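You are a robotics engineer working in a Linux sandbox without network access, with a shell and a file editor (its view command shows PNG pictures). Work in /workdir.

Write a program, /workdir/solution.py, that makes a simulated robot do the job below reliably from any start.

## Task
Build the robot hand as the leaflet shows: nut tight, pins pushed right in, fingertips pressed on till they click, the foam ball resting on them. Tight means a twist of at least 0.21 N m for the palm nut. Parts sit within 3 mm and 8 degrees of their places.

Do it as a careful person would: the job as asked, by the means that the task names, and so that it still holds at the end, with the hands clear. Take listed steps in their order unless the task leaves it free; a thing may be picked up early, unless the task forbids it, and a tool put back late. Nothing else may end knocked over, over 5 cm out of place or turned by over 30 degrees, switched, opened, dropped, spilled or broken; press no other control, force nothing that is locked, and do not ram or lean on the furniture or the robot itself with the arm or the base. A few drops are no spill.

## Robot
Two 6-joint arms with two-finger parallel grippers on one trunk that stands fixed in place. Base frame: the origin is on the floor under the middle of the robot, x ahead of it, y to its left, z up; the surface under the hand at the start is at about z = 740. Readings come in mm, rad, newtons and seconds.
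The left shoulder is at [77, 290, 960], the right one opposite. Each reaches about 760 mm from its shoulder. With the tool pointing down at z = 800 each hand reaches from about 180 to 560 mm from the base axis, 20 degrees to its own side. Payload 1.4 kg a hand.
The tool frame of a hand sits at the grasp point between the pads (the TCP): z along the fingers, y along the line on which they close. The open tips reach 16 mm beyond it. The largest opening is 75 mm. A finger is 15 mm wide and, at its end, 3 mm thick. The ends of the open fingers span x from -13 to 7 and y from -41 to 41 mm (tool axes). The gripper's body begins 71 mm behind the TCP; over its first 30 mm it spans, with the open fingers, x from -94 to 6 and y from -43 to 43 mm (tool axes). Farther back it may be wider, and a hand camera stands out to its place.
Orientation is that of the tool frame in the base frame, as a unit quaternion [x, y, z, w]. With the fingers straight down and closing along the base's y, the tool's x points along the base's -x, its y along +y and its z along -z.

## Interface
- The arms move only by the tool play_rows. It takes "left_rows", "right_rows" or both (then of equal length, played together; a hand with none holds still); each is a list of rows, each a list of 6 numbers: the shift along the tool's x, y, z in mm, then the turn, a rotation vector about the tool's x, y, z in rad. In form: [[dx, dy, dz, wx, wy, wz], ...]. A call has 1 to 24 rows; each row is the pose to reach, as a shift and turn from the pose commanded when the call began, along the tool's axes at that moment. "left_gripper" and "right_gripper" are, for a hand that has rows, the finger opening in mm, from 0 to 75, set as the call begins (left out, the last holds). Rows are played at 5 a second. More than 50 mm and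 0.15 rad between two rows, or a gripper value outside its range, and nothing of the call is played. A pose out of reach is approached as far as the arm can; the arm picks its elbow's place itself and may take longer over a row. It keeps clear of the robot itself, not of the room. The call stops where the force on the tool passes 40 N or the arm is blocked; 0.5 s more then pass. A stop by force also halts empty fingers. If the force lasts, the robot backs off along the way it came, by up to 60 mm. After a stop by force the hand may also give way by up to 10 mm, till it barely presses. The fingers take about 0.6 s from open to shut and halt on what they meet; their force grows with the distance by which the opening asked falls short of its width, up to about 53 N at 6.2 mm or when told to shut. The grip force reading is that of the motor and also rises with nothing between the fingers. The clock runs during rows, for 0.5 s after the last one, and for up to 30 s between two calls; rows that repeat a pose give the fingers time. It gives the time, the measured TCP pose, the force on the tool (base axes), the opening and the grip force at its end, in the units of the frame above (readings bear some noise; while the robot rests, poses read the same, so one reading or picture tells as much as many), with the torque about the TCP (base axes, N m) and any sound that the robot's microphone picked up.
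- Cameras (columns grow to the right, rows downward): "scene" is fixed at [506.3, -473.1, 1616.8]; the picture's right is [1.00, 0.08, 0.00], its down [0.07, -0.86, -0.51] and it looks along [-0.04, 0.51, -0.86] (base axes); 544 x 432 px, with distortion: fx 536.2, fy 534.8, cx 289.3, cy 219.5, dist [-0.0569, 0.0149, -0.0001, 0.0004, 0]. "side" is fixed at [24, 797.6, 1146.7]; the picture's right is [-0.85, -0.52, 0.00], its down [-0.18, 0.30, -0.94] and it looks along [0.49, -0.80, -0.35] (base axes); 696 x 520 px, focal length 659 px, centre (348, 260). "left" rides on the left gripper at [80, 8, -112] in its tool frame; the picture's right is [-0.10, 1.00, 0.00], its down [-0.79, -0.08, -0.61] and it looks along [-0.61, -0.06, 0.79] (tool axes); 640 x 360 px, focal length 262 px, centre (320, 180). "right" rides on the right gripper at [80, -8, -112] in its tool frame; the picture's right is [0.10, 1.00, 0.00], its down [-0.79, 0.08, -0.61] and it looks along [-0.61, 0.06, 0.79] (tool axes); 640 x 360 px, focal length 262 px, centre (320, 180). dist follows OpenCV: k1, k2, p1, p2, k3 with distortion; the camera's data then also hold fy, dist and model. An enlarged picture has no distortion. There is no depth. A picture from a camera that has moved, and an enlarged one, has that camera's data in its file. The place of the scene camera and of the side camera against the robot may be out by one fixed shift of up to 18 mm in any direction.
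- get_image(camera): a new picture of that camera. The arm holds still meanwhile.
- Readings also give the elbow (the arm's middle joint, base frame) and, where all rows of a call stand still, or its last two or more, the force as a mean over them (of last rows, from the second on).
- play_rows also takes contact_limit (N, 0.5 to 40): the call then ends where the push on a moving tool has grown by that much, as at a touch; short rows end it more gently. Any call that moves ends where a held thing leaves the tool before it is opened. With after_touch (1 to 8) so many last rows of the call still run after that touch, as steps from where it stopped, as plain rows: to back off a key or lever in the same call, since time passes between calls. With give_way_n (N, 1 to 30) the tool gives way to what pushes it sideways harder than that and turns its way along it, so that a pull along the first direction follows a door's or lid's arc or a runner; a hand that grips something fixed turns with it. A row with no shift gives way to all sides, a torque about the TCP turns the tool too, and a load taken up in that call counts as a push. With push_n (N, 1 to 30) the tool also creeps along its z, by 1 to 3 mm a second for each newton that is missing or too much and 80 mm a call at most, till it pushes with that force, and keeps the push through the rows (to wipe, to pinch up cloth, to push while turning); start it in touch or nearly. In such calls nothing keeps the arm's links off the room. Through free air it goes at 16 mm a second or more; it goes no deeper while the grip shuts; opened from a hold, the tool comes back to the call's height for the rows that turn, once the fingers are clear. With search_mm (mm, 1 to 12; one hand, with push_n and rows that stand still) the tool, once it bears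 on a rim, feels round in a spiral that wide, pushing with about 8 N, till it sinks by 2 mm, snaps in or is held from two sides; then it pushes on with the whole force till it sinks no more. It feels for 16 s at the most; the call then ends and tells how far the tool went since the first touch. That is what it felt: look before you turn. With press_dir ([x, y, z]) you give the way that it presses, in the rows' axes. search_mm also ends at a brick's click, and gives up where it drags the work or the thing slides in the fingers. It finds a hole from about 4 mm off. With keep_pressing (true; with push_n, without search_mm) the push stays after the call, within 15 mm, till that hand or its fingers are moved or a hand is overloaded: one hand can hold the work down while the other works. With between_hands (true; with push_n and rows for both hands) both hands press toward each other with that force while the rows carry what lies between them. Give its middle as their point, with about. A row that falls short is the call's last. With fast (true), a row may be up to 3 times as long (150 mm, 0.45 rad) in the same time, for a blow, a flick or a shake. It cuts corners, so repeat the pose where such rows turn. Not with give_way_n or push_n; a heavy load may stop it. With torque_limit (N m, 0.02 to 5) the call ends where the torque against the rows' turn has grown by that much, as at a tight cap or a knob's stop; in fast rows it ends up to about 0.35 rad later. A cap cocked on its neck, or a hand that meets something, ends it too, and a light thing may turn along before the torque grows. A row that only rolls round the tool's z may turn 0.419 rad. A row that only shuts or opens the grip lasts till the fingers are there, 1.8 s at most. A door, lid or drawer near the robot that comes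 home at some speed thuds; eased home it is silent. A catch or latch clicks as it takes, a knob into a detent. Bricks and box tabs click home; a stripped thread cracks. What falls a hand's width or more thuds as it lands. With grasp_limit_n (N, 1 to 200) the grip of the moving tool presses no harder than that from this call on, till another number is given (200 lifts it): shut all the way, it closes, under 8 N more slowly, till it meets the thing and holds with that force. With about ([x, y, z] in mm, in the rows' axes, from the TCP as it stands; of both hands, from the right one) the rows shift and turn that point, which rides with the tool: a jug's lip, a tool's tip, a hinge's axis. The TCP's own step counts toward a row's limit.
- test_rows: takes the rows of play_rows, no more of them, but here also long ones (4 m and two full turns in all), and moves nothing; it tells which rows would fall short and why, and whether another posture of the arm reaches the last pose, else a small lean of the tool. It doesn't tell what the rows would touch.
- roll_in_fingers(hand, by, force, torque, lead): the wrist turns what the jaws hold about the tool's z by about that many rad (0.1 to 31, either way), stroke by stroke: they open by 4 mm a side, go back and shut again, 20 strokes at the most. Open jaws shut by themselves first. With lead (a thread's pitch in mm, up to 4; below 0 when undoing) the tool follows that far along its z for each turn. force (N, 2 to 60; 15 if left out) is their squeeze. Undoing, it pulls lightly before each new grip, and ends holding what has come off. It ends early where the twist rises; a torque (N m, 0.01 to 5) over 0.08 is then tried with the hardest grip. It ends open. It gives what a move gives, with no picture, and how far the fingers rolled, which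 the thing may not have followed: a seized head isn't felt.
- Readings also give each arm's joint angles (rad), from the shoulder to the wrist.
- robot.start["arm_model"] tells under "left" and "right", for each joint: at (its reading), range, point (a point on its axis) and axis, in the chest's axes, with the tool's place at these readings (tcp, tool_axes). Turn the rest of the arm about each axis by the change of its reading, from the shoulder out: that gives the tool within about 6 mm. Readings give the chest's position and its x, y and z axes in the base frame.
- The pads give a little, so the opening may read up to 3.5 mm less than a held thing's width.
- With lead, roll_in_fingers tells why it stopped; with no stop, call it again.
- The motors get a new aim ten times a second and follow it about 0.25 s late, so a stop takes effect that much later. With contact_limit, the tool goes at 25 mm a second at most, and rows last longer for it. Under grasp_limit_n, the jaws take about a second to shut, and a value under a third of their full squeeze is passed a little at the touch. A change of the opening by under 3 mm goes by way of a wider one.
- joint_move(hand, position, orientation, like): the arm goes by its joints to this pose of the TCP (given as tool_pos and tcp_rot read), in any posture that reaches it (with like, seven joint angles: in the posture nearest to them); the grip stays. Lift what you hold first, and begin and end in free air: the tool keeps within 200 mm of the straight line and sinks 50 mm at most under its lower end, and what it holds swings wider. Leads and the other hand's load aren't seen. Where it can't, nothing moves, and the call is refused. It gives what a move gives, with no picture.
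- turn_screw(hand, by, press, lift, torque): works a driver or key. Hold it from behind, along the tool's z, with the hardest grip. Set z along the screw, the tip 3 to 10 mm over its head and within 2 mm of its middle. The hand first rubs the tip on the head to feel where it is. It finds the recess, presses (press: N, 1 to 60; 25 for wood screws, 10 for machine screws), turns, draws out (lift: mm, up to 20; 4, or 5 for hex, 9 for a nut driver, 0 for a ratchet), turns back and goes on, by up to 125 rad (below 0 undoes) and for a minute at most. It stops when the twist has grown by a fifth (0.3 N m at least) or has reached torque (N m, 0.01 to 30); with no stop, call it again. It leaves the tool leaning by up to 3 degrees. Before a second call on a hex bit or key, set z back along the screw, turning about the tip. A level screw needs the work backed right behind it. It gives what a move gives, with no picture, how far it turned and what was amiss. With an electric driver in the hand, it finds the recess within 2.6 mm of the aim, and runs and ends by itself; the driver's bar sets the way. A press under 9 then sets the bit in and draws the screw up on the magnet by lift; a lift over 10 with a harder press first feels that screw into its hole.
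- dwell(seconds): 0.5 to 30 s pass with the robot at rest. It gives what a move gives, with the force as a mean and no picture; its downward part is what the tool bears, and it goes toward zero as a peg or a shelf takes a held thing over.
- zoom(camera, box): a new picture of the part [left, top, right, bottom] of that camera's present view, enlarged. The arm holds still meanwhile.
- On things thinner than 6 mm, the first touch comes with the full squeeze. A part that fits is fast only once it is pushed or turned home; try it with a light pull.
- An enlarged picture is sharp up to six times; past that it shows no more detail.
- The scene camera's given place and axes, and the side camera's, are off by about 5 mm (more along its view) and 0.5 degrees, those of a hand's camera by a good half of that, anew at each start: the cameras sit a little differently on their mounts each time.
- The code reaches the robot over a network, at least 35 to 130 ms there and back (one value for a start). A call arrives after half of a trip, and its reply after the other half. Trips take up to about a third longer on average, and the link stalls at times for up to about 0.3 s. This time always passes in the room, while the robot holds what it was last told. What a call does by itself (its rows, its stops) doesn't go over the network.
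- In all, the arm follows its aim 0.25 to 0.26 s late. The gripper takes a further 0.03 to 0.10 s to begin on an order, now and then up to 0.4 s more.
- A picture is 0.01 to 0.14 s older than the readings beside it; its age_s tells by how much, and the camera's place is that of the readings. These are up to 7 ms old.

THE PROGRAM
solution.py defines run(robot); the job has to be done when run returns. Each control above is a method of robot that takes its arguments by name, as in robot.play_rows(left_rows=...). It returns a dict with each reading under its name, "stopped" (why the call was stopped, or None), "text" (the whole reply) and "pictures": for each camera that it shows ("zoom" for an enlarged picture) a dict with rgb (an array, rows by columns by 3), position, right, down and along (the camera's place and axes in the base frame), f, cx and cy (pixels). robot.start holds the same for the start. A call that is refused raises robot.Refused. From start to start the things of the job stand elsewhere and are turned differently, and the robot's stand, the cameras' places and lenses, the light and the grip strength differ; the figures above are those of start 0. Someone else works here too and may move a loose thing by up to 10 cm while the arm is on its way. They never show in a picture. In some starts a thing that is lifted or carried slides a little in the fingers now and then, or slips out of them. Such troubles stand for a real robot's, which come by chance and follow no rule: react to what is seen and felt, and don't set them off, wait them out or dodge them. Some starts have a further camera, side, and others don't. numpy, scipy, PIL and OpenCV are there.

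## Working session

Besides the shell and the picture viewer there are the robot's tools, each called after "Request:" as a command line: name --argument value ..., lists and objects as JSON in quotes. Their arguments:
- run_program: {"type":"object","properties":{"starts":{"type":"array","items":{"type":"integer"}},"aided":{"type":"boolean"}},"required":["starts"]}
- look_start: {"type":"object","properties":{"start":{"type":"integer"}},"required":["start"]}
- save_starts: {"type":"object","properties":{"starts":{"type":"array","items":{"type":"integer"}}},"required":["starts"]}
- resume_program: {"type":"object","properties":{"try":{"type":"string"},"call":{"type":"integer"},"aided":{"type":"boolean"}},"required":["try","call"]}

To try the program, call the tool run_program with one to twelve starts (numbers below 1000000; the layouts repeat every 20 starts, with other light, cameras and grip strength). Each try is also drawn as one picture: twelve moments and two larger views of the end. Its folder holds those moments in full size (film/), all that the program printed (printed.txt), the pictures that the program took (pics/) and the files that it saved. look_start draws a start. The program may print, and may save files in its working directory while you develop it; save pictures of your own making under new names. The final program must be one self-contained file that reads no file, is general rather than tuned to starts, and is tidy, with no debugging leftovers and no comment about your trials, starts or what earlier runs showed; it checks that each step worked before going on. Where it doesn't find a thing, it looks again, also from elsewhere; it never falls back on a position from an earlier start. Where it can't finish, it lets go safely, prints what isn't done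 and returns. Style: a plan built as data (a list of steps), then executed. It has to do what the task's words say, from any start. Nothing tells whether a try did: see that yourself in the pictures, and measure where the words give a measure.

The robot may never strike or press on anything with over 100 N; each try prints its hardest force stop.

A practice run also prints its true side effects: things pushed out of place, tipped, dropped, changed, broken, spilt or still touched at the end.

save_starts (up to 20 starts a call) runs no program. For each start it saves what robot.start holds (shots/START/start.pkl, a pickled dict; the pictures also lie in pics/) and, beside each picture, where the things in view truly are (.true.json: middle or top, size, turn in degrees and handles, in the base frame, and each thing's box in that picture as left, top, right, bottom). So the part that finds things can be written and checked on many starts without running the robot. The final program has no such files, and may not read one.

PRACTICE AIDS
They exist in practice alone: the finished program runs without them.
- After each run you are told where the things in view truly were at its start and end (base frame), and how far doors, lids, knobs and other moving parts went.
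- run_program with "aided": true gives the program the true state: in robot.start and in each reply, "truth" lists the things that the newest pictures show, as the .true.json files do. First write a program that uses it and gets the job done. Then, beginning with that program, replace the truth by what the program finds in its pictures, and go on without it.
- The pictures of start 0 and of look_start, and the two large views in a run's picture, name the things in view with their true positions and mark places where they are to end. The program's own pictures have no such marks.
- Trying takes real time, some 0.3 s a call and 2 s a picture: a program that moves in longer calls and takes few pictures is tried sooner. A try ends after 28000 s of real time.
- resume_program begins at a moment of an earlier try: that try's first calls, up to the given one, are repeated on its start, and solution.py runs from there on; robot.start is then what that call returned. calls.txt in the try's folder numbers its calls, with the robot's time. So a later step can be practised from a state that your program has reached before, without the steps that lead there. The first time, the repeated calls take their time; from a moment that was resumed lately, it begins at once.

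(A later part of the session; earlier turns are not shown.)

```bash
cd /workdir && cat tools/dev.py tools/devlib.py tools/ed.py tools/replay.py tools/dry.py tools/rep.py; cat tools/dryall.sh; cat runs/019_start0/dev.txt | cut -c1-200 | head -150
```

```text
"""development helpers: exec'd after devlib in the same namespace"""
import pickle,time,os
from PIL import Image
np.set_printoptions(suppress=True,linewidth=200,precision=1)
def truth_parts(truth):
    out=[]
    for t in truth:
        c=t['centre']; n=t['name']; y=t['yaw']*DEG
        if 'base' in n: out.append(Part(BASE,standing(*c[:2],y+90*DEG)))
        elif 'plate' in n: out.append(Part(PLATE,standing(*c[:2],y+90*DEG)@shift(-11.3)))
        elif 'motor' in n: out.append(Part(MOTOR,standing(*c[:2])))
        elif 'nut' in n: out.append(Part(NUT,standing(*c[:2])))
        elif 'robot finger' in n: out.append(Part(FINGER,standing(*c[:2],y,795.4)@turn(-EY*2*DEG)@shift(8.6,0,-47.5)))
        elif 'pin' in n: out.append(Part(PIN,standing(*c[:2],y+90*DEG)@shift(-6)@PIN.rests[0]))
        elif 'fingertip' in n: out.append(Part(TIP,standing(*c[:2])))
        elif 'ball' in n: out.append(Part(BALL,standing(*c[:2])))
    return out
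def rd(T):
    r=to_row(T); r[3:]/=DEG; return r
def overlay(view,shape,T,screens,up=1.5):
    im=cv2.resize(view.rgb,None,fx=up,fy=up,interpolation=cv2.INTER_CUBIC)
    tr=Trace(view,shape,T,screens,most=700)
    if len(tr.points):
        tr.seek(4); m,t=tr.misses(T,max(1,0.3*view.scale(T[:3,3])))
        for p,tt in zip(tr.pixels,t): cv2.circle(im,tuple(np.round(((p+.5)*up-.5)*16).astype(int).tolist()),12,(0,255,0) if tt>.3 else (255,0,255),-1,cv2.LINE_AA,4)
    return im
FITS=[0]; LOGF=[None]
def dlog(*a):
    if LOGF[0] is None: LOGF[0]=open('dev.txt','w',buffering=1)
    print(*a,file=LOGF[0])
_measure=Bench.measure
KEEP=[True]
def measure(self,arm,view,parts,prior,*a,**k):
    f=_measure(self,arm,view,parts,prior,*a,**k); FITS[0]+=1
    part=parts[0]; shape=joined(parts); pts=carry(f.T,shape.points()); c=pts.mean(0)
    scr=self.screens(view,c,np.linalg.norm(pts-c,axis=1).max(),*parts)+[Shape().add(jaws(arm.width),arm.T)]
    if KEEP[0]:
        os.makedirs('fit',exist_ok=True); im=overlay(view,shape,f.T,scr); cv2.putText(im,f'{FITS[0]} {f.score:.2f}',(5,25),0,.8,(255,255,0),2); Image.fromarray(im).save(f'fit/{FITS[0]:03d}.jpg',quality=85)
        pickle.dump(dict(call=arm.robot.n,f=view.f,centre=view.centre,C=view.T,tool=arm.T,width=arm.width,held=arm.held,parts=parts,all=self.parts,prior=prior,fit=f,args=(a,k)),open(f'fit/{FITS[0]:03d}.pkl','wb'))
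    d=carry(f.T,part.kind.middle)-carry(prior.T,part.kind.middle)
    dlog(f'  fit {FITS[0]} c{arm.robot.n} t={arm.reply["clock"]:.0f} {arm.side[0]} {part.kind.name}{"*" if part is arm.held else ""}{"+%d"%(len(parts)-1) if len(parts)>1 else ""} s={f.score:.2f} n={f.count} d={d} r={rd(f.T@inv(prior.T))[3:]} z={f.T[2,3]-TABLE:.1f} tilt={f.T[:2,2]/DEG}')
    return f
Bench.measure=measure
import copyreg
KINDS_BY_NAME={k.name:k for k in (BASE,MOTOR,PLATE,NUT,FINGER,PIN,TIP,BALL)}
def _kind(n): return KINDS_BY_NAME[n]
copyreg.pickle(Kind,lambda k:(_kind,(k.name,)))
def _none(): return None
class Counting:
    def __init__(s,robot,n=0): s.r=robot; s.n=n; s.start=robot.start; s.Refused=robot.Refused; s.truth=None; s.pics=0; s.log=open('replies.txt','w',buffering=1); s.rec=open('replies.pkl','wb',buffering=0); pickle.dump(robot.start,s.rec)
    def __reduce__(s): return (_none,())
    def __getattr__(s,name):
        f=getattr(s.r,name)
        def call(**k):
            s.n+=1; r=f(**k); s.truth=r.get('truth',s.truth); s.pics+=bool(r.get('pictures'))
            extra={a:b for a,b in r.items() if not a.startswith(('left_','right_','chest')) and a not in('stopped','text','clock','pictures','truth','taken') and 'stop' not in a and 'joints allow' not in a and 'of its own' not in a}
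            if extra or r.get('stopped'): dlog('   call',s.n,name,r.get('stopped'),extra)
            print(f'#{s.n} {name}',r['text'],file=s.log)
            pickle.dump((name,k,{**r,'pictures':{c:{**p,'rgb':cv2.imencode('.png',np.uint8(p['rgb']))[1]} for c,p in r.get('pictures',{}).items()}}),s.rec)
            return r
        return call
def save(w,tag):
    pickle.dump((w,w.robot.n,w.robot.start),open(f'state_{w.robot.n}.pkl','wb')); dlog('=== saved',tag,w.robot.n)
def load(robot,path):
    w,n,start=pickle.load(open('/workdir/runs/'+path,'rb')); w.robot=Counting(robot,n); w.robot.start=start
    for a in w.arms: a.robot=w.robot
    plan=make_plan(); w.todo=plan[[s.text for s in plan].index(w.todo[0].text):]
    return w
def _logged(cls,name,text):
    f=getattr(cls,name)
    def g(self,*a,**k):
        r=f(self,*a,**k); dlog(' ',name,text(self,r,*a)); return r
    setattr(cls,name,g)
def _hold(h): return f'{h.arm.side[0]} lean {np.sqrt(h.grasp.cost)/DEG:.0f} open {h.opening:.0f} cost {h.cost:.2f}'
_logged(Handler,'pick',lambda s,r,p,h:f'{p.kind.name} {_hold(h)} w={h.arm.width} at {h.T[:2,3]}')
_logged(Handler,'put_down',lambda s,r,h:f'{_hold(h)} at {h.T[:2,3]} yaw {heading(h.T[:3,0])/DEG:.0f}')
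_logged(Handler,'insert',lambda s,r,h,*a:f'{_hold(h)} off={(h.arm.T-r)[:3,3]} load={h.arm.load[:3]} F={h.arm.reply[h.arm.side+"_wrist_force"]}')
_logged(Handler,'press',lambda s,r,a,tool,out,aim,least:f'c{a.robot.n} aim {aim} {r} at {(a.T-tool)[:3,3]@out:.1f} side={np.cross(out,np.cross((a.T-tool)[:3,3],out))} push {np.linalg.norm(a.load):.1f} F={a.reply[a.side+"_wrist_force"]}')
_logged(Scout,'inspect',lambda s,r,a,p,h:f'{p.kind.name} {r:.2f}')
_route=route
def route(arm,goal,shape,cloud,*a):
    p=_route(arm,goal,shape,cloud,*a); rm=[room(arm,shape,arm.true(q),cloud) for q in p]
    if min(rm)<min(8,rm[0]-2,rm[-1]-2): dlog('   tight route',np.round(rm).astype(int).tolist())
    return p
class Enough(Exception): pass
def dev_run(robot,state=None,until=None):
    import traceback
    w=load(robot,state) if state else Builder(Counting(robot),make_plan())
    t0=time.process_time()
    class Todo(list):
        def __reduce__(s): return (list,(list(s),))
        def __getitem__(s,i):
            r=list.__getitem__(s,i)
            if isinstance(i,slice):
                w.todo=Todo(r); save(w,f'after {list.__getitem__(s,0).text} t={max(a.reply["clock"] for a in w.arms):.0f} cpu={time.process_time()-t0:.0f}')
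                if until and until in list.__getitem__(s,0).text: raise Enough
                return w.todo
            return r
    w.todo=Todo(w.todo); rec=Builder.recover
    def recover(self,sb): dlog('!!! setback',sb,' < '.join(f.name for f in traceback.extract_tb(sb.__traceback__)[::-1])); return rec(self,sb)
    Builder.recover=recover
    try: sb=w.work()
    except Enough: return
    if w.todo:
        print('FAILED at',w.todo[0].text)
        for action in (w.recover,w.withdraw):
            with suppress(Setback,robot.Refused): action(sb)
    else: print('built')
import glob,os
os.environ.setdefault('OMP_NUM_THREADS','1')
for _f in sorted(glob.glob('/workdir/src/[a-y]_*.py'))+['/workdir/tools/dev.py']:
    exec(compile(open(_f).read(),_f,'exec'))
def sub(path,old,new,count=1):
    path=path if '/' in path else [f for f in __import__('glob').glob('/workdir/src/*.py') if f.split('/')[-1].startswith(path)][0]
    s=open(path).read(); assert s.count(old)>=1,('missing',old[:70]); assert count!=1 or s.count(old)==1,('many',old[:70])
    open(path,'w').write(s.replace(old,new))
"""replays a run offline from its recorded replies: replay.py RUN [STATE]"""
import sys; sys.path.insert(0,'/workdir/tools')
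import devlib
from devlib import *
def records(run):
    f=open(f'/workdir/runs/{run}/replies.pkl','rb'); out=[pickle.load(f)]
    first=int(open(f'/workdir/runs/{run}/replies.txt').readline().split()[0][1:]); rec={}
    while True:
        try: rec[first+len(rec)]=pickle.load(f)
        except EOFError: return out[0],rec
def decode(r): return {**r,'pictures':{c:{**p,'rgb':cv2.imdecode(p['rgb'],1)} for c,p in r['pictures'].items()}}
class Replay:
    class Refused(Exception): pass
    def __init__(s,run,n=0): s.start,s.rec=records(run); s.n=n
    def __getattr__(s,name):
        def call(**k):
            s.n+=1
            if s.n not in s.rec or s.rec[s.n][0]!=name: print('diverged at',s.n,name); raise Enough
            return decode(s.rec[s.n][2])
        return call
def fit_record(run,i,rec=None):
    d=pickle.load(open(f'/workdir/runs/{run}/fit/{i:03d}.pkl','rb')); rec=rec or records(run)[1]
    d['view']=View(next(iter(decode(rec[d['call']][2])['pictures'].values())),d['C']); return d
if __name__=='__main__':
    os.makedirs('/workdir/v/rp',exist_ok=True); os.chdir('/workdir/v/rp'); run=sys.argv[1]; n=int(sys.argv[2]) if sys.argv[2:] else 0
    dev_run(Replay(run,n),f'{run}/state_{n}.pkl' if n else None)
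"""kinematic dry run of the plan: perfect arm, perfect sight"""
import sys; sys.path.insert(0,'/workdir/tools')
import devlib
from feas import *
class Fake:
    class Refused(Exception): pass
    def __init__(s,k): s.start=Rb(k).start; s.r=dict(s.start); s.n=0; s.rows=0; s.turned=0; s.looks=0; s.cmd={}
    def play_rows(s,**k):
        s.n+=1; r=s.r=dict(s.r); r['stopped']=None; r['text']=r['heard']='click'
        side='left' if 'left_rows' in k else 'right'; s.rows+=len(k[side+'_rows'])
        T=s.cmd[side]=s.cmd.get(side,pose(Rotation.from_quat(r[side+'_tcp_rot']).as_matrix(),r[side+'_tool_pos']))@from_row(np.array(k[side+'_rows'][-1]))
        arm=s.w.arms[side=='right']; q=arm.chain.inverse(T); S=T
        if np.isnan(q).any() or (q<arm.chain.low).any() or (q>arm.chain.high).any(): print('   command out of reach',q.round(2).tolist(),s.w.todo[0].text)
        q0=q
        for _ in range(6): q0=q-arm.strain(q0,arm.load)
        T=arm.chain.forward(q0)
        if gap(S,T)[1]>.2: print('   lag',gap(S,T))
        r[side+'_tcp_rot']=Rotation.from_matrix(T[:3,:3]).as_quat(); r[side+'_tool_pos']=T[:3,3]; r['clock']=s.rows*.2+s.n*.6
        g=k.get(side+'_gripper')
        if g is not None: r[side+'_grip_width']=g if g else s.w.way[1].width-1
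        if 'torque_limit' in k: s.turned+=.14*len(k[side+'_rows'])
        r[side+'_torque']=[0,0,0.6 if s.turned>10 else 0.05]
        return r
def look(self,centre=None,radius=None): self.robot.looks=getattr(self.robot,'looks',0)+1; return None
Arm.look=look
Bench.measure=lambda self,arm,view,parts,prior,*a,**k:Fit(prior.T,prior.doubt,.9,100)
Scout.calibrate=lambda s,a:None
def dry(k,verbose=False,bench=None):
    r=Fake(k); w=r.w=Builder(r,make_plan()); w.todo=w.todo[1:]
    w.bench=bench or pickle.load(open(f'/workdir/v/bench_{k}.pkl','rb'))
    devlib.LOGF[0]=sys.stdout if verbose else open(f'/workdir/v/dry_{k}.txt','w')
    w.ATTEMPTS=1
    t0=time.time(); sb=w.work()
    print(k,'left',len(w.todo),'calls',r.n,'looks',r.looks,'t',round(r.r['clock']),'cpu',round(time.time()-t0),flush=True)
    w.robot=None
    for a in w.arms: a.robot=None
    pickle.dump(w,open(f'/workdir/v/end_{k}.pkl','wb'))
    if sb: import traceback; print('   ',' < '.join(f.name for f in traceback.extract_tb(sb.__traceback__)[::-1]))
if __name__=='__main__':
    for k in sys.argv[1:]: dry(int(k),len(sys.argv)==2)
import re,sys
run,side,a,b=sys.argv[1],sys.argv[2],int(sys.argv[3]),int(sys.argv[4])
for x in ('\n'+open(f'/workdir/runs/{run}/replies.txt').read()).split('\n#')[1:]:
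    n=int(x.split()[0])
    if a<=n<=b:
        known=('left','right','chest','stops so','clock')
        print(n,x.split()[1],*[m for key in('clock',side+'_tool_pos',side+'_wrist_force',side+'_torque',side+'_grip_width') for m in re.findall(key+': (.*)',x)],*([l[:90] for l in x.split('\n')[1:] if l and not l.startswith(known)] if 'zoom' not in x[:12] else []))
cd /workdir; ks=($(ls v/bench_*.pkl | sed 's/[^0-9]//g' | sort -n)); n=${#ks[@]}
(python tools/dry.py ${ks[@]:0:n/2} > v/d1.txt 2>&1 & python tools/dry.py ${ks[@]:n/2} > v/d2.txt 2>&1; wait); cat v/d1.txt v/d2.txt | grep -v '^ *[~^]*$' | cut -c1-150 | uniq -c | tail -${1:-60}
  fit 1 c475 t=786 l pin s=0.75 n=191 d=[-0.7  0.4 -2.2] r=[-0.3 -0.6  0.2] z=5.7 tilt=[-49.7  28.4]
  fit 2 c479 t=790 l pin s=0.68 n=166 d=[ 0.4 -0.2 -0.1] r=[-0.2  0.2 -0.4] z=5.6 tilt=[-49.5  28.8]
  pick pin l lean 0 open 38 cost 0.00 w=17.0 at [407.9 117.6]
  fit 3 c486 t=798 l pin* s=0.68 n=132 d=[ 0.3  0.1 -0.3] r=[1.7 0.9 0.1] z=75.5 tilt=[-29.7  49. ]
  put_down l lean 0 open 38 cost 0.01 at [284.  119.3] yaw -60
  fit 4 c498 t=822 r pin s=0.73 n=165 d=[-0.9  1.4 -1.5] r=[ 0.6 -0.1  0.4] z=6.4 tilt=[-29.   49.4]
  fit 5 c501 t=825 r pin s=0.67 n=165 d=[-0.8  0.7  0.5] r=[0.2 0.1 0.2] z=7.0 tilt=[-29.1  49.3]
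  pick pin r lean 0 open 38 cost 0.02 w=17.0 at [284.9 118. ]
  fit 6 c509 t=834 r pin* s=0.66 n=133 d=[ 0.8  1.3 -0.6] r=[ 0.5 -0.5 -0.1] z=91.8 tilt=[12.9 55.8]
  fit 7 c510 t=834 r wrist base+5 s=0.67 n=147 d=[ 1.9 -1.2 -0.2] r=[-0.3  0.2 -0.4] z=-0.2 tilt=[0.2 0.3]
  fit 8 c513 t=836 r pin* s=0.65 n=125 d=[ 0.9  0.6 -0.3] r=[ 0.1 -0.1  0.1] z=91.4 tilt=[14.  55.6]
  fit 9 c514 t=836 r palm plate+5 s=0.49 n=35 d=[-0.  -0.7  0.5] r=[ 0.2 -0.2  0.4] z=72.0 tilt=[0.  0.2]
  press c521 aim 24 True at 22.4 side=[-0.3  0.1 -1.1] push 1.2 F=[-0.1, 0.1, -2.6]
  press c523 aim 15 True at 14.3 side=[-1.1  0.3 -0.9] push 1.2 F=[1.5, 1.4, -2.6]
  press c525 aim 1 True at -0.6 side=[ 0.  -0.  -1.6] push 1.2 F=[1.3, 3.0, -0.9]
  fit 10 c526 t=853 r pin* s=0.00 n=0 d=[0. 0. 0.] r=[0. 0. 0.] z=91.3 tilt=[13.4 55.7]
  fit 11 c526 t=853 r pin* s=0.00 n=0 d=[0. 0. 0.] r=[0. 0. 0.] z=91.3 tilt=[13.4 55.7]
!!! setback the pin does not sit right in the jaws check_grip < insert < g < mount < work
  fit 12 c529 t=857 r pin* s=0.67 n=133 d=[0.8 0.6 0.1] r=[ 0.  -0.1 -0.1] z=76.4 tilt=[28.8 49.6]
  put_down r lean 0 open 38 cost 0.00 at [269.   98.3] yaw -120
  fit 13 c538 t=872 r pin s=0.71 n=168 d=[ 1.7 -0.2 -0.6] r=[ 0.2 -0.8  0.6] z=7.2 tilt=[-49.3 -29.2]
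  fit 14 c541 t=875 r pin s=0.70 n=166 d=[ 0.3 -0.2  0.3] r=[-0.1 -0.1 -0.2] z=7.5 tilt=[-49.4 -29. ]
  pick pin r lean 0 open 38 cost 0.00 w=17.2 at [ 387.1 -162.5]
  fit 15 c548 t=886 r pin* s=0.55 n=129 d=[-0.2  1.5 -0.5] r=[ 0.1 -1.2  1.5] z=74.9 tilt=[ 50.2 -27.5]
  fit 16 c548 t=886 r pin* s=0.50 n=125 d=[-0.6  1.5 -1.9] r=[-1.6 -4.1  1.4] z=73.9 tilt=[ 50.  -27.6]
  put_down r lean 0 open 38 cost 0.07 at [334.3 132. ] yaw 150
  fit 17 c559 t=911 l pin s=0.69 n=167 d=[7.3 7.4 0.8] r=[-0.1  0.2 -2.7] z=8.7 tilt=[ 48.2 -30.9]
  fit 18 c562 t=913 l pin s=0.71 n=192 d=[ 0.5  0.5 -0.6] r=[-0.   0.   0.1] z=8.1 tilt=[ 48.3 -30.8]
  pick pin l lean 22 open 38 cost 0.07 w=17.0 at [335.9 132.1]
  fit 19 c569 t=923 l pin* s=0.67 n=135 d=[ 0.6  0.  -0.1] r=[-0.   0.3  0.8] z=92.8 tilt=[12.5 55.9]
  fit 20 c570 t=923 l wrist base+5 s=0.67 n=270 d=[ 0.2  0.3 -0.4] r=[-0.2 -0.2  0.7] z=-0.4 tilt=[-0.2  0.2]
  fit 21 c573 t=926 l pin* s=0.67 n=134 d=[ 0.1 -0.5 -0.1] r=[-0.   0.3  0.4] z=91.4 tilt=[12.3 56. ]
  fit 22 c574 t=926 l palm plate+5 s=0.61 n=195 d=[-0.5 -0.8 -0. ] r=[-0.1 -0.  -0.2] z=71.3 tilt=[-0.2  0.3]
  press c578 aim 24 True at 22.6 side=[ 0.5 -0.1  0.5] push 1.2 F=[0.3, -0.8, -0.9]
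  press c580 aim 15 True at 13.2 side=[ 0.1 -0.   0.4] push 1.2 F=[-1.0, 0.6, -1.1]
  press c582 aim 1 True at 0.2 side=[ 0.4 -0.1  0.3] push 1.2 F=[0.1, 1.9, -0.2]
  fit 23 c583 t=937 l pin* s=0.75 n=41 d=[-0.2 -0.6 -0. ] r=[-0.2  0.3 -0.4] z=92.3 tilt=[13.8 55.6]
  insert l lean 22 open 38 cost 0.65 off=[ 0.4 -0.6  0.4] load=[-0.3 -1.2  0. ] F=[0.1, 1.9, -0.2]
  fit 24 c588 t=946 l wrist base+5 s=0.60 n=188 d=[-1.8  1.1  0.1] r=[ 0.1 -0.  -0.1] z=0.1 tilt=[-0.  -0.1]
  fit 25 c588 t=946 l pin s=0.83 n=148 d=[0.4 1.2 0.4] r=[-3.9  1.4 -0.7] z=92.8 tilt=[13.8 55.5]
  fit 26 c588 t=946 l pin s=0.83 n=148 d=[-0.  -0.7  0.5] r=[-3.9  1.4 -0.7] z=93.0 tilt=[13.9 55.4]
  fit 27 c588 t=946 l pin s=0.83 n=148 d=[-0.5 -2.6  0.6] r=[-3.9  1.4 -0.7] z=93.1 tilt=[13.8 55.5]
  fit 28 c588 t=946 l pin s=0.43 n=146 d=[-0.2 -1.6  0.1] r=[-0.1  0.6 -0.1] z=92.9 tilt=[13.3 55.7]
  fit 29 c588 t=946 l pin s=0.43 n=146 d=[-0.6 -3.3  0.4] r=[-1.8  1.  -0.4] z=93.1 tilt=[13.6 55.6]
  fit 30 c588 t=946 l pin s=0.26 n=128 d=[0.5 1.2 0. ] r=[ 0.1  0.4 -0.2] z=92.9 tilt=[13.4 55.7]
  fit 31 c588 t=946 l pin s=0.25 n=125 d=[ 0.  -0.4  0. ] r=[ 0.1  0.5 -0.5] z=93.0 tilt=[13.7 55.6]
  fit 32 c588 t=946 l pin s=0.18 n=117 d=[0.3 0.3 0. ] r=[-0.1  0.3 -0.1] z=92.9 tilt=[13.3 55.7]
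  fit 33 c588 t=946 l pin s=0.43 n=107 d=[-0.5  1.8  0.1] r=[-0.5  0.4 -0.5] z=93.0 tilt=[13.7 55.6]
  fit 34 c588 t=946 l pin s=0.44 n=105 d=[-1.  -0.   0.1] r=[-0.1  0.3 -0.7] z=93.0 tilt=[13.9 55.6]
  fit 35 c588 t=946 l pin s=0.44 n=105 d=[-1.5 -2.   0.1] r=[-0.2  0.2 -0.6] z=93.0 tilt=[13.8 55.6]
  fit 36 c588 t=946 l pin s=0.28 n=95 d=[-1.5 -2.1 -0.1] r=[-0.1  0.  -0.6] z=92.8 tilt=[13.7 55.6]
  fit 37 c588 t=946 l pin s=0.28 n=88 d=[-1.5 -2.5  0. ] r=[-0.2 -0.3 -1.4] z=92.9 tilt=[14.5 55.4]
  fit 38 c588 t=946 l pin s=0.28 n=65 d=[-0.6  0.9 -0. ] r=[-0.1  0.  -1.2] z=92.9 tilt=[14.4 55.5]
  fit 39 c588 t=946 l pin s=0.28 n=61 d=[-0.7  0.5 -0. ] r=[ 0.   0.  -1.3] z=92.9 tilt=[14.4 55.4]
  fit 40 c588 t=946 l pin s=0.30 n=48 d=[-0.4  1.3 -0. ] r=[ 0.1  0.1 -1.3] z=92.9 tilt=[14.4 55.4]
  inspect pin 1.34
=== saved after put the first pin on the palm plate t=946 cpu=8 588
  fit 41 c593 t=963 r wrist base+6 s=0.79 n=110 d=[-0.2 -0.8 -1.9] r=[-0.   0.3 -0.1] z=-1.9 tilt=[0.3 0. ]
  fit 42 c597 t=966 r wrist base+6 s=0.71 n=91 d=[-1.2  0.5 -2. ] r=[-0.   0.5 -0. ] z=-2.0 tilt=[0.5 0. ]
  fit 43 c606 t=985 r wrist base+5 s=0.57 n=193 d=[ 0.7 -1.5  0.4] r=[-0.   0.1 -0.5] z=0.4 tilt=[0.1 0. ]
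  fit 44 c606 t=985 r pin s=0.70 n=134 d=[0.2 0.8 0.3] r=[ 0.5 -0.1 -0.1] z=93.6 tilt=[13.8 55.6]
  fit 45 c606 t=985 r pin s=0.71 n=148 d=[-0.2 -1.1  0.2] r=[ 1.8 -0.4  0.3] z=93.6 tilt=[13.5 55.7]
  fit 46 c606 t=985 r pin s=0.70 n=134 d=[-0.7 -3.1  0.3] r=[ 0.7 -0.2 -0. ] z=93.6 tilt=[13.8 55.6]
  fit 47 c606 t=985 r pin s=0.34 n=130 d=[-0.1 -0.8  0.1] r=[-0.2  0.1  0.1] z=93.3 tilt=[13.7 55.6]
  fit 48 c606 t=985 r pin s=0.29 n=130 d=[-0.  -0.5  0.1] r=[0.  0.1 0.3] z=93.3 tilt=[13.5 55.7]
  fit 49 c606 t=985 r pin s=0.19 n=148 d=[0.3 0.9 0. ] r=[-0.   0.1  0. ] z=93.3 tilt=[13.7 55.6]
  fit 50 c606 t=985 r pin s=0.15 n=148 d=[0.3 0.8 0. ] r=[0.1 0.  0.3] z=93.3 tilt=[13.5 55.7]
  fit 51 c606 t=985 r pin s=0.39 n=145 d=[ 0.6  2.7 -0.1] r=[ 0.9 -0.1 -0.5] z=93.2 tilt=[14.3 55.5]
  fit 52 c606 t=985 r pin s=0.39 n=145 d=[ 0.1  0.7 -0.2] r=[ 0.9 -0.2 -0.5] z=93.2 tilt=[14.3 55.5]
  fit 53 c606 t=985 r pin s=0.39 n=145 d=[-0.3 -1.2 -0.2] r=[ 0.9 -0.1 -0.5] z=93.1 tilt=[14.3 55.5]
  fit 54 c606 t=985 r pin s=0.39 n=144 d=[-0.8 -3.1 -0.2] r=[ 0.8 -0.1 -0.6] z=93.1 tilt=[14.3 55.5]
  fit 55 c606 t=985 r pin s=0.05 n=131 d=[-0.3 -1.   0. ] r=[-0.2  0.5 -0.3] z=93.2 tilt=[14.1 55.5]
  fit 56 c606 t=985 r pin s=0.04 n=128 d=[-0.3 -0.7 -0. ] r=[0.2 0.3 0.1] z=93.2 tilt=[13.7 55.6]
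  fit 57 c606 t=985 r pin s=0.05 n=120 d=[ 0.4  2.4 -0.1] r=[0.4 0.1 0.5] z=93.2 tilt=[13.3 55.7]
  fit 58 c606 t=985 r pin s=0.08 n=117 d=[0.8 2.2 0.1] r=[-0.4  0.4  0.3] z=93.2 tilt=[13.4 55.7]
  fit 59 c606 t=985 r pin s=0.07 n=117 d=[0.1 0.6 0. ] r=[-0.3  0.1  0.2] z=93.2 tilt=[13.6 55.7]
  inspect pin 0.93
=== saved after push the first pin right in t=985 cpu=9 606
  fit 60 c611 t=1000 l pin s=0.72 n=165 d=[ 2.1 -0.7 -2.4] r=[ 0.4 -0.5 -0.2] z=5.6 tilt=[28.8 49.5]
  fit 61 c614 t=1002 l pin s=0.01 n=165 d=[ 0.  -0.1 -0. ] r=[-0.  -0.1 -0. ] z=5.6 tilt=[28.9 49.5]
!!! setback the pin is not where it was sight < reach_for < pick < g < fetch < mount < work
  fit 62 c624 t=1018 l pin s=0.63 n=191 d=[ 1.7  1.7 -2.9] r=[-0.5 -0.   0.4] z=4.9 tilt=[28.1 49.9]
  fit 63 c627 t=1021 l pin s=0.63 n=165 d=[-0.4  0.2 -0. ] r=[ 0.   0.4 -0.1] z=4.8 tilt=[28.3 49.8]
  pick pin l lean 0 open 38 cost 0.06 w=17.2 at [322.9 171.6]
  fit 64 c636 t=1037 l pin* s=0.47 n=137 d=[ 0.5  0.8 -0.2] r=[ 0.2 -1.3  2. ] z=96.9 tilt=[-54.1 -19. ]
  fit 65 c636 t=1037 l pin* s=0.48 n=137 d=[ 0.5  0.8 -0.1] r=[ 0.4 -1.7  2.1] z=96.9 tilt=[-54. -19.]
  fit 66 c637 t=1037 l wrist base+6 s=0.68 n=177 d=[ 1.4  0.1 -1.1] r=[-0.7 -0.3 -0.2] z=-1.1 tilt=[-0.3  0.7]
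  fit 67 c639 t=1039 l pin* s=0.50 n=135 d=[ 0.7 -0.   0.1] r=[-0.  -0.7  0.4] z=93.6 tilt=[-54.7 -16.9]
  fit 68 c639 t=1039 l pin* s=0.50 n=135 d=[ 0.8 -0.   0.3] r=[-0.  -0.8  0.4] z=93.8 tilt=[-54.7 -17. ]
  fit 69 c640 t=1039 l palm plate+6 s=0.67 n=28 d=[1.7 0.4 0.6] r=[ 0.2  0.1 -0.1] z=71.2 tilt=[-0.1  0.5]
  press c646 aim 24 True at 19.9 side=[-0.7  2.4 -1.5] push 1.2 F=[-1.0, 0.5, -0.3]
  press c648 aim 15 True at 11.0 side=[-0.6  2.2 -1.1] push 1.2 F=[0.9, -2.1, -0.3]
  press c650 aim 1 True at 1.2 side=[-0.6  2.1 -1.7] push 1.2 F=[-2.7, 0.7, -0.6]
  fit 70 c651 t=1052 l pin* s=0.00 n=0 d=[0. 0. 0.] r=[0. 0. 0.] z=91.1 tilt=[-55.1 -15.7]
  fit 71 c651 t=1052 l pin* s=0.00 n=0 d=[0. 0. 0.] r=[0. 0. 0.] z=91.1 tilt=[-55.1 -15.7]
!!! setback the pin does not sit right in the jaws check_grip < insert < g < mount < work
  fit 72 c655 t=1061 l pin* s=0.64 n=137 d=[0.4 1.2 0.6] r=[-0.5  0.4 -1.7] z=76.2 tilt=[ 48.9 -29.8]
  put_down l lean 0 open 38 cost 0.00 at [313.3 153. ] yaw 150
  fit 73 c664 t=1073 l pin s=0.72 n=191 d=[-5.   1.8 -0.7] r=[ 0.1 -0.1  0.5] z=7.2 tilt=[ 49.9 -28.2]
  fit 74 c667 t=1075 l pin s=0.64 n=191 d=[ 1.2  0.2 -0.4] r=[-0.3 -0.   0.2] z=6.9 tilt=[ 49.9 -28.1]
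  pick pin l lean 11 open 38 cost 0.02 w=17.0 at [315.9 151.7]
  fit 75 c676 t=1089 l pin* s=0.49 n=135 d=[ 0.5  0.3 -0.9] r=[-0.2 -0.3  1.7] z=95.2 tilt=[-54.3 -18.3]
  fit 76 c676 t=1089 l pin* s=0.48 n=135 d=[ 0.3  0.3 -1.4] r=[-0.1 -0.7  1.8] z=94.6 tilt=[-54.3 -18.4]
  fit 77 c677 t=1089 l wrist base+6 s=0.70 n=293 d=[ 1.8 -0.4  0.5] r=[-0.3 -0.3  0.3] z=0.5 tilt=[-0.3  0.3]
  fit 78 c679 t=1091 l pin* s=0.51 n=135 d=[ 0.8  0.2 -0.2] r=[-0.1 -0.7  0.7] z=93.0 tilt=[-54.5 -17.7]
  fit 79 c679 t=1091 l pin* s=0.51 n=135 d=[ 0.8  0.2 -0.2] r=[-0.1 -0.7  0.8] z=93.0 tilt=[-54.5 -17.8]
  fit 80 c680 t=1091 l palm plate+6 s=0.69 n=158 d=[0.8 1.2 0.4] r=[-0.1  0.   0.2] z=72.6 tilt=[-0.2  0.4]
  press c686 aim 24 True at 22.2 side=[-0.7  2.5 -1.7] push 1.2 F=[0.1, 0.5, -1.0]
  press c688 aim 15 True at 15.7 side=[-0.7  2.4 -1. ] push 1.2 F=[-1.3, -0.4, -2.6]
  press c690 aim 1 True at 1.9 side=[-0.6  2.1 -1.7] push 1.2 F=[0.0, 0.5, -1.3]
  fit 81 c691 t=1104 l pin* s=0.00 n=0 d=[0. 0. 0.] r=[0. 0. 0.] z=92.1 tilt=[-55. -16.]
  fit 82 c691 t=1104 l pin* s=0.00 n=0 d=[0. 0. 0.] r=[0. 0. 0.] z=92.1 tilt=[-55. -16.]
!!! setback the pin does not sit right in the jaws check_grip < insert < g < mount < work
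  fit 83 c695 t=1113 l pin* s=0.68 n=136 d=[-0.1  0.3  0.4] r=[-0.8 -0.1 -2. ] z=76.5 tilt=[ 48.9 -29.9]
  put_down l lean 0 open 38 cost 0.00 at [397.3 111. ] yaw 150
!!! setback no grasp takes the pin to its place fetch < mount < work
  fit 84 c703 t=1126 l pin s=0.70 n=191 d=[-2.8  0.4 -1.9] r=[-0.3 -0.7  0.5] z=6.1 tilt=[ 49.9 -28.2]
  fit 85 c706 t=1128 l pin s=0.67 n=165 d=[ 0.  -0.4 -0.6] r=[-0.2  0.  -0.1] z=5.5 tilt=[ 49.8 -28.3]
  pick pin l lean 0 open 38 cost 0.00 w=17.0 at [396.7 110.7]
  fit 86 c714 t=1142 l pin* s=0.60 n=134 d=[0.  0.5 0. ] r=[ 0.5 -2.3  0.2] z=96.8 tilt=[-54.7 -17. ]
  fit 87 c714 t=1142 l pin* s=0.60 n=134 d=[-0.1  0.4 -0. ] r=[ 0.6 -2.7  0.2] z=96.7 tilt=[-54.6 -17. ]
  fit 88 c715 t=1142 l wrist base+6 s=0.66 n=155 d=[-1.5 -0.3 -1.1] r=[-0.8 -0.2  0.2] z=-1.1 tilt=[-0.2  0.8]
  fit 89 c718 t=1144 l pin* s=0.60 n=126 d=[ 0.7  0.1 -0.5] r=[-0.1 -0.5  0.2] z=92.9 tilt=[-54.8 -16.6]
  fit 90 c718 t=1144 l pin* s=0.60 n=126 d=[ 0.7  0.1 -0.5] r=[-0.1 -0.6  0.2] z=92.9 tilt=[-54.8 -16.6]
  fit 91 c719 t=1144 l palm plate+6 s=0.63 n=32 d=[1.6 0.5 0.2] r=[ 0.  -0.1 -0.4] z=70.8 tilt=[-0.2  0.8]
  press c722 aim 24 True at 20.9 side=[-0.   0.1  0.2] push 1.2 F=[0.0, -0.2, -0.5]
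  press c724 aim 15 True at 11.7 side=[-0.1  0.2  0.1] push 1.2 F=[0.9, -1.5, -0.4]
  press c726 aim 1 True at 0.3 side=[-0.2  0.5 -0.4] push 1.2 F=[-2.4, -0.7, -0.1]
  fit 92 c727 t=1154 l pin* s=0.00 n=0 d=[0. 0. 0.] r=[0. 0. 0.] z=92.2 tilt=[-55. -16.]
  fit 93 c727 t=1154 l pin* s=0.00 n=0 d=[0. 0. 0.] r=[0. 0. 0.] z=92.2 tilt=[-55. -16.]
!!! setback the pin does not sit right in the jaws check_grip < insert < g < mount < work
   call 730 play_rows stopped in row 13 (left hand): the held thing left the tool; the commanded pose is now the measured one {'heard': 'thud'}
!!! setback the left arm stopped in row 13 (left hand): the held thing left the tool; the commanded pose is now the measured one play < sweep < fly < travel < put_down < g < put_aside < recover < reco
!!! setback no grasp takes the pin to its place fetch < mount < work
```

View /workdir/start0/pics/000_scene.png

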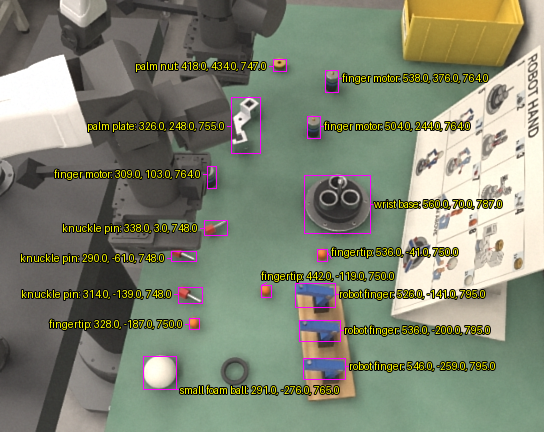

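```bash
cd /workdir && cat tools/mont.py; python tools/mont.py v/m.jpg 2 0.8 runs/019_start0/fit/{015,061,064,069,075,086}.jpg; ls v | head -100
```

```text
import sys
from PIL import Image
def mont(files,out,cols=2,scale=1.0):
    ims=[f if isinstance(f,Image.Image) else Image.open(f).convert('RGB') for f in files]
    if scale!=1: ims=[i.resize((int(i.width*scale),int(i.height*scale)),Image.LANCZOS) for i in ims]
    w=max(i.width for i in ims);h=max(i.height for i in ims)
    rows=(len(ims)+cols-1)//cols
    M=Image.new('RGB',(w*cols,h*rows))
    for k,i in enumerate(ims): M.paste(i,((k%cols)*w,(k//cols)*h))
    M.save(out)
if __name__=='__main__':
    mont(sys.argv[4:],sys.argv[1],int(sys.argv[2]),float(sys.argv[3]))
a.png
b.png
bench_0.pkl
bench_1.pkl
bench_10.pkl
bench_11.pkl
bench_2.pkl
bench_3.pkl
bench_5.pkl
bench_6.pkl
bench_7.pkl
bench_8.pkl
c.png
d1.txt
d2.txt
dry_0.txt
dry_1.txt
dry_10.txt
dry_11.txt
dry_2.txt
dry_3.txt
dry_5.txt
dry_6.txt
dry_7.txt
dry_8.txt
end_0.pkl
end_1.pkl
end_10.pkl
end_11.pkl
end_2.pkl
end_3.pkl
end_5.pkl
end_6.pkl
end_7.pkl
end_8.pkl
m.jpg
rp
```

View /workdir/v/m.jpg

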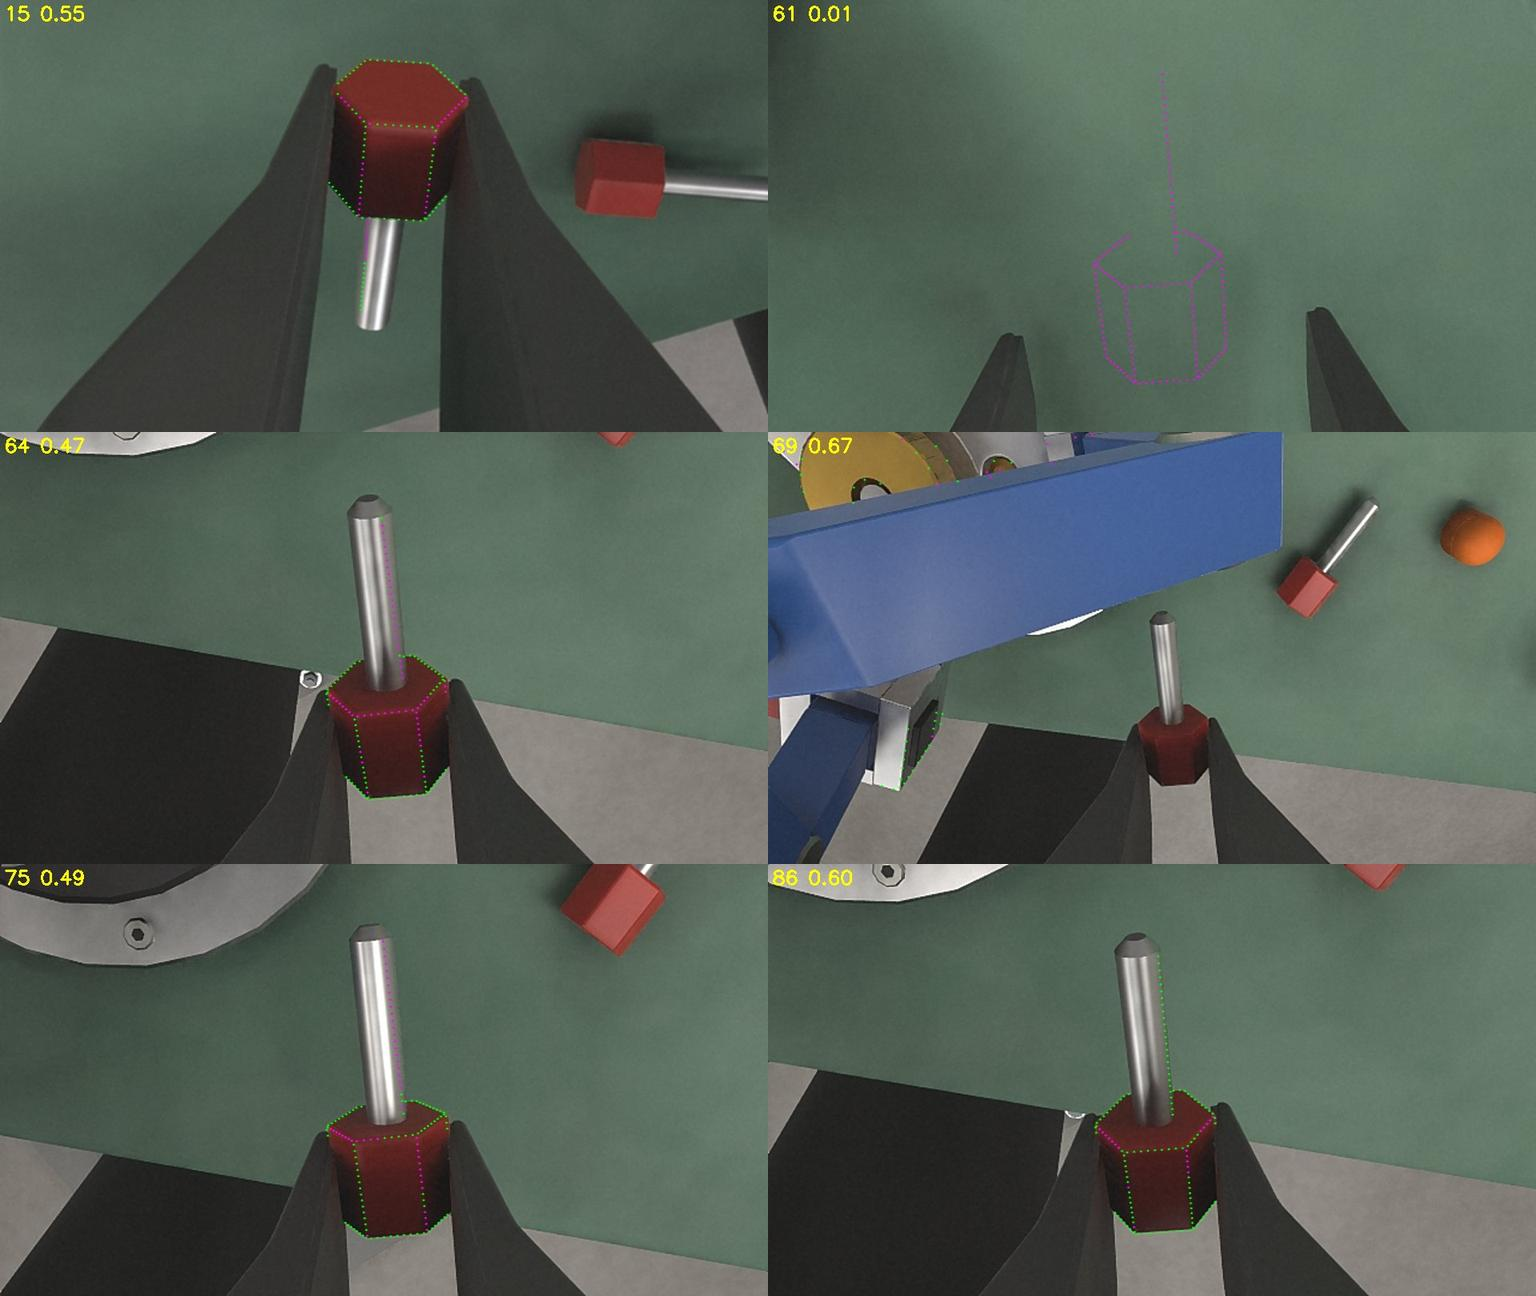

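```bash
cd /workdir && cat tools/model_fit.py tools/fit2.py tools/feas.py; ls runs; du -sh runs; df -h . | tail -1
```

```text
import sys,pickle,json,glob; sys.path.insert(0,'/workdir/tools')
import devlib
from feas import *
from mont import mont
def loadpic(path):
    p=json.load(open(path+'.json')); p={k:(np.array(v) if isinstance(v,list) else v) for k,v in p.items()}; p['rgb']=np.array(Image.open(path+'.png').convert('RGB')); return p
def run_views(run):
    """calibrated hand views of a run: (call, arm, path, camera pose)"""
    w,_=pickle.load(open(sorted(glob.glob(f'/workdir/runs/{run}/state_*.pkl'))[0],'rb')); out=[]
    times=[float(l.split()[1]) for l in open(f'/workdir/runs/{run}/calls.txt') if 'zoom' in l]
    fits=[(float(l.split()[2][2:]),l.split()[3]) for l in open(f'/workdir/runs/{run}/dev.txt') if l.startswith('  fit')]
    for n,(f,t) in enumerate(zip(sorted(glob.glob(f'/workdir/runs/{run}/pics/*_zoom.json')),times)):
        if n<6: continue
        p=json.load(open(f)); C=camera_pose(p)
        arm=w.arms[min(fits,key=lambda x:abs(x[0]-t))[1]=='r']; arm.read=C@inv(from_row(np.median(arm.mounts[:9],axis=0)))
        out.append((n,arm,f[:-5],arm.T@arm.camera))
    return w,out
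def draw(view,items,up=2,crop=True,screens=(),most=2000):
    im=cv2.resize(view.rgb,None,fx=up,fy=up,interpolation=cv2.INTER_CUBIC); allp=[]
    for shape,T in items:
        tr=Trace(view,shape,T,screens,most=most)
        if len(tr.points)==0: continue
        tr.seek(4); m,t=tr.misses(T,max(1,0.3*view.scale(T[:3,3])))
        for p,tt in zip(tr.pixels,t):
            cv2.circle(im,tuple(np.round(((p+.5)*up-.5)*16).astype(int).tolist()),14,(0,255,0) if tt>.3 else (255,0,255),-1,cv2.LINE_AA,4)
        allp.append(tr.pixels)
    if crop and allp:
        a=np.vstack(allp)*up; lo=np.maximum(a.min(0)-20,0).astype(int); hi=(a.max(0)+20).astype(int); im=im[lo[1]:hi[1],lo[0]:hi[0]]
    return Image.fromarray(im)
def bundle(make,P,obs,free,iters=4,reach=2.5,sig=1.0):
    """obs: list of [view,T,prior Fit,screens]"""
    orig=devlib.spread
    for it in range(iters):
        rec=[]
        def r1(l): a=orig(l); rec.append(a); return a
        devlib.spread=r1; sh=make(**P); alt=[]
        for k in free:
            q=iter(rec); devlib.spread=lambda l:next(q); alt.append(make(**{**P,k:P[k]+0.01}))
        devlib.spread=orig
        H=np.eye(len(free))/sig**2; g=np.zeros(len(free)); sc=[]; upd=[]
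        rr=reach*(1 if it<iters/3 else .5 if it<2*iters/3 else .3)
        for o in obs:
            v,T,prior,scr=o; W=np.linalg.inv(prior.doubt)
            tr=Trace(v,sh,T,scr,most=900); s=v.scale(T[:3,3]); tr.seek(max(3,rr*s)); blur=max(1,rr*s*.4); m,t=tr.misses(T,blur); J=tr.slopes(T); eye=carry(inv(T),v.T[:3,3]); sc.append(t.mean())
            K=[]; n0=len(sh.outline(eye)[0])
            for a in alt:
                pts=a.outline(eye)[0]
                K.append(((pts[tr.kept]-tr.points)*J[:,:3]).sum(1)/0.01 if len(pts)==n0 else np.zeros(len(m)))
            K=np.array(K).T; w=(t/(blur*1.2)**2)[:,None]
            A=J.T@(J*w)+W; B=J.T@(K*w); Ai=np.linalg.inv(A); b=J.T@(m*w[:,0])+W@to_row(inv(T)@prior.T)
            H+=K.T@(K*w)-B.T@Ai@B; g+=K.T@(m*w[:,0])-B.T@Ai@b; upd.append((Ai,B,b))
        d=np.linalg.solve(H,g)
        for k,x in zip(free,d): P[k]+=x
        for o,(Ai,B,b) in zip(obs,upd): o[1]=o[1]@from_row(Ai@(b-B@d))
    sd=np.sqrt(np.diag(np.linalg.inv(H)))
    print(' '.join(f'{k}={P[k]:.2f}({s:.2f})' for k,s in zip(free,sd))); print('score',np.mean(sc).round(3),len(sc))
    return make(**P)
def collect(kind,least=0.55,scale=1.5,runs=(4,9,14,16),count=60,zs=1.0):
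    obs=[]
    for k in runs:
        w,vs=run_views(f'012_start{k}'); b=Bench(); b.parts=truth_parts(truth(k))
        for n,arm,path,C in vs:
            p=json.load(open(path+'.json')); v=None
            for part in b.parts:
                if part.kind is not kind: continue
                x,y,d=carry(inv(C),part.centre)
                if d<50 or d>300 or p['f']/d<scale or not(0<p['cx']+p['f']*x/d<640 and 0<p['cy']+p['f']*y/d<360): continue
                v=v or View(loadpic(path),C); scr=b.screens(v,part.centre,kind.radius,part)+[Shape().add(jaws(o),C@inv(arm.camera)) for o in (15,36)]
                prior=Fit(part.T,doubt(part.T,shift(*part.centre),(3,3,zs),(.7,.7,3)))
                st=slide(v,kind.shape,[part.T],scr,8,.7,level=True)
                if not st: continue
                f=refine([(v,scr)],kind.shape,prior,st[0])
                if f.score>least and f.count>count: obs.append([v,f.T,prior,scr])
    return obs
from model_fit import *
ims=[]
def show(obs,sh,n=2,up=6):
    print(np.array([o[1][2,3]-TABLE for o in obs]).std().round(2),np.array([o[1][2,3]-TABLE for o in obs]).mean().round(2))
    obs.sort(key=lambda o:-o[0].scale(o[1][:3,3])); ims.extend(draw(o[0],[(sh,o[1])],up=up/o[0].scale(o[1][:3,3]),screens=o[3]) for o in obs[:2*n:2])
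def tip(r,z): return Shape().lathe((r,0),(r,z)).globe(r,z).rings((r,0))
obs=collect(TIP,.7,count=30); show(obs,bundle(tip,dict(r=8,z=12.8),obs,['r','z'],9,1.5),1)
def ball(r): return Shape().globe(r,25)
obs=collect(BALL,.6,count=30,scale=1); show(obs,bundle(ball,dict(r=25),obs,['r'],6,1.5),1)
def finger(w,tx,tz,ex,ez,ax,top,bx,bz,dx,dz,px,pr,pz,rx,rz,rr,tz2,tr,pc):
    outline=np.array([(tx,0),(tx,tz),(ex,ez),(ax,top),(bx,top),(bx,bz),(dx,dz),(-tx,tz2),(-tx,0)])
    faces=[np.insert(outline,1,y,axis=1) for y in(-w,w)]
    s=Shape().line(*faces[0],closed=True).line(*faces[1],closed=True)
    for a,b in zip(*faces): s.line(a,b)
    for link in([0,1,7,8],[1,2,6,7],[2,3,4,5,6]): s.solid(np.vstack([f[link] for f in faces]))
    s.add(Shape().lathe((pr,top),(pr,pc),(tr,pz)).rings((pr,top),(pr,pc),(tr,pz)),shift(px))
    return s.add(Shape().rings((rr,-w-.3),(rr,w+.3)),shift(rx,0,rz)@turn(EX*np.pi/2))
P=dict(w=7,tx=7.46,tz=25,ex=22,ez=55,ax=-22.8,top=85,bx=-39.3,bz=77.5,dx=5.7,dz=51.2,px=-31.2,pr=2.9,pz=95,rx=12.6,rz=53.5,rr=6,tz2=24,tr=1.9,pc=94)
obs=collect(FINGER,.5,count=120,zs=3)
for o in obs: o[2]=Fit(o[2].T,doubt(o[2].T,o[2].T@shift(z=10),(3,3,1),(2,1.5,3))); o[1]=o[1]@shift(z=2.2)
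show(obs,bundle(finger,P,obs,list(P),18,2.5),8)
print(np.mean([rd(inv(o[2].T)@o[1]) for o in obs],0))
mont(ims,'v/a.png',5)
import sys; sys.path.insert(0,'/workdir/tools')
from devlib import *
class Rb:
    def __init__(s,k): s.start=pickle.load(open(f'/workdir/shots/{k}/start.pkl','rb'))
import json,glob
def truth(k):
    seen={}
    for f in glob.glob(f'/workdir/shots/{k}/pics/*.true.json'):
        d=json.load(open(f)); d=d if isinstance(d,list) else d.get('things',d)
        for t in d:
            c=t.get('centre',t.get('middle')); t['centre']=c; t['yaw']=t.get('yaw',t.get('turn')); seen[t['name'],tuple(c)]=t
    return sorted(seen.values(),key=lambda t:'base' not in t['name'])
def table(arms,kind,poses,out):
    return np.array([[np.where(np.minimum(a.slack(poses@g.tool),a.slack(poses@shift(z=out)@g.tool))>0.05,g.cost,np.inf) for g in kind.grasps] for a in arms]).reshape(-1,*poses.shape[:-2])
002_start0
003_start0
004_start14
004_start16
004_start18
004_start4
005_start14
005_start4
006_start14
006_start4
007_start14
007_start4
008_start14
008_start4
009_start14
009_start4
010_start4
011_start4
012_start14
012_start16
012_start4
012_start9
013_start20
013_start21
013_start22
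013_start23
013_start25
013_start26
013_start27
013_start28
013_start30
013_start31
014_start27
015_start0
015_start10
016_start0
017_start0
017_start5
018_start0
019_start0
1.3G	runs
/dev/vda        252G  2.8G   79G   4% /
```

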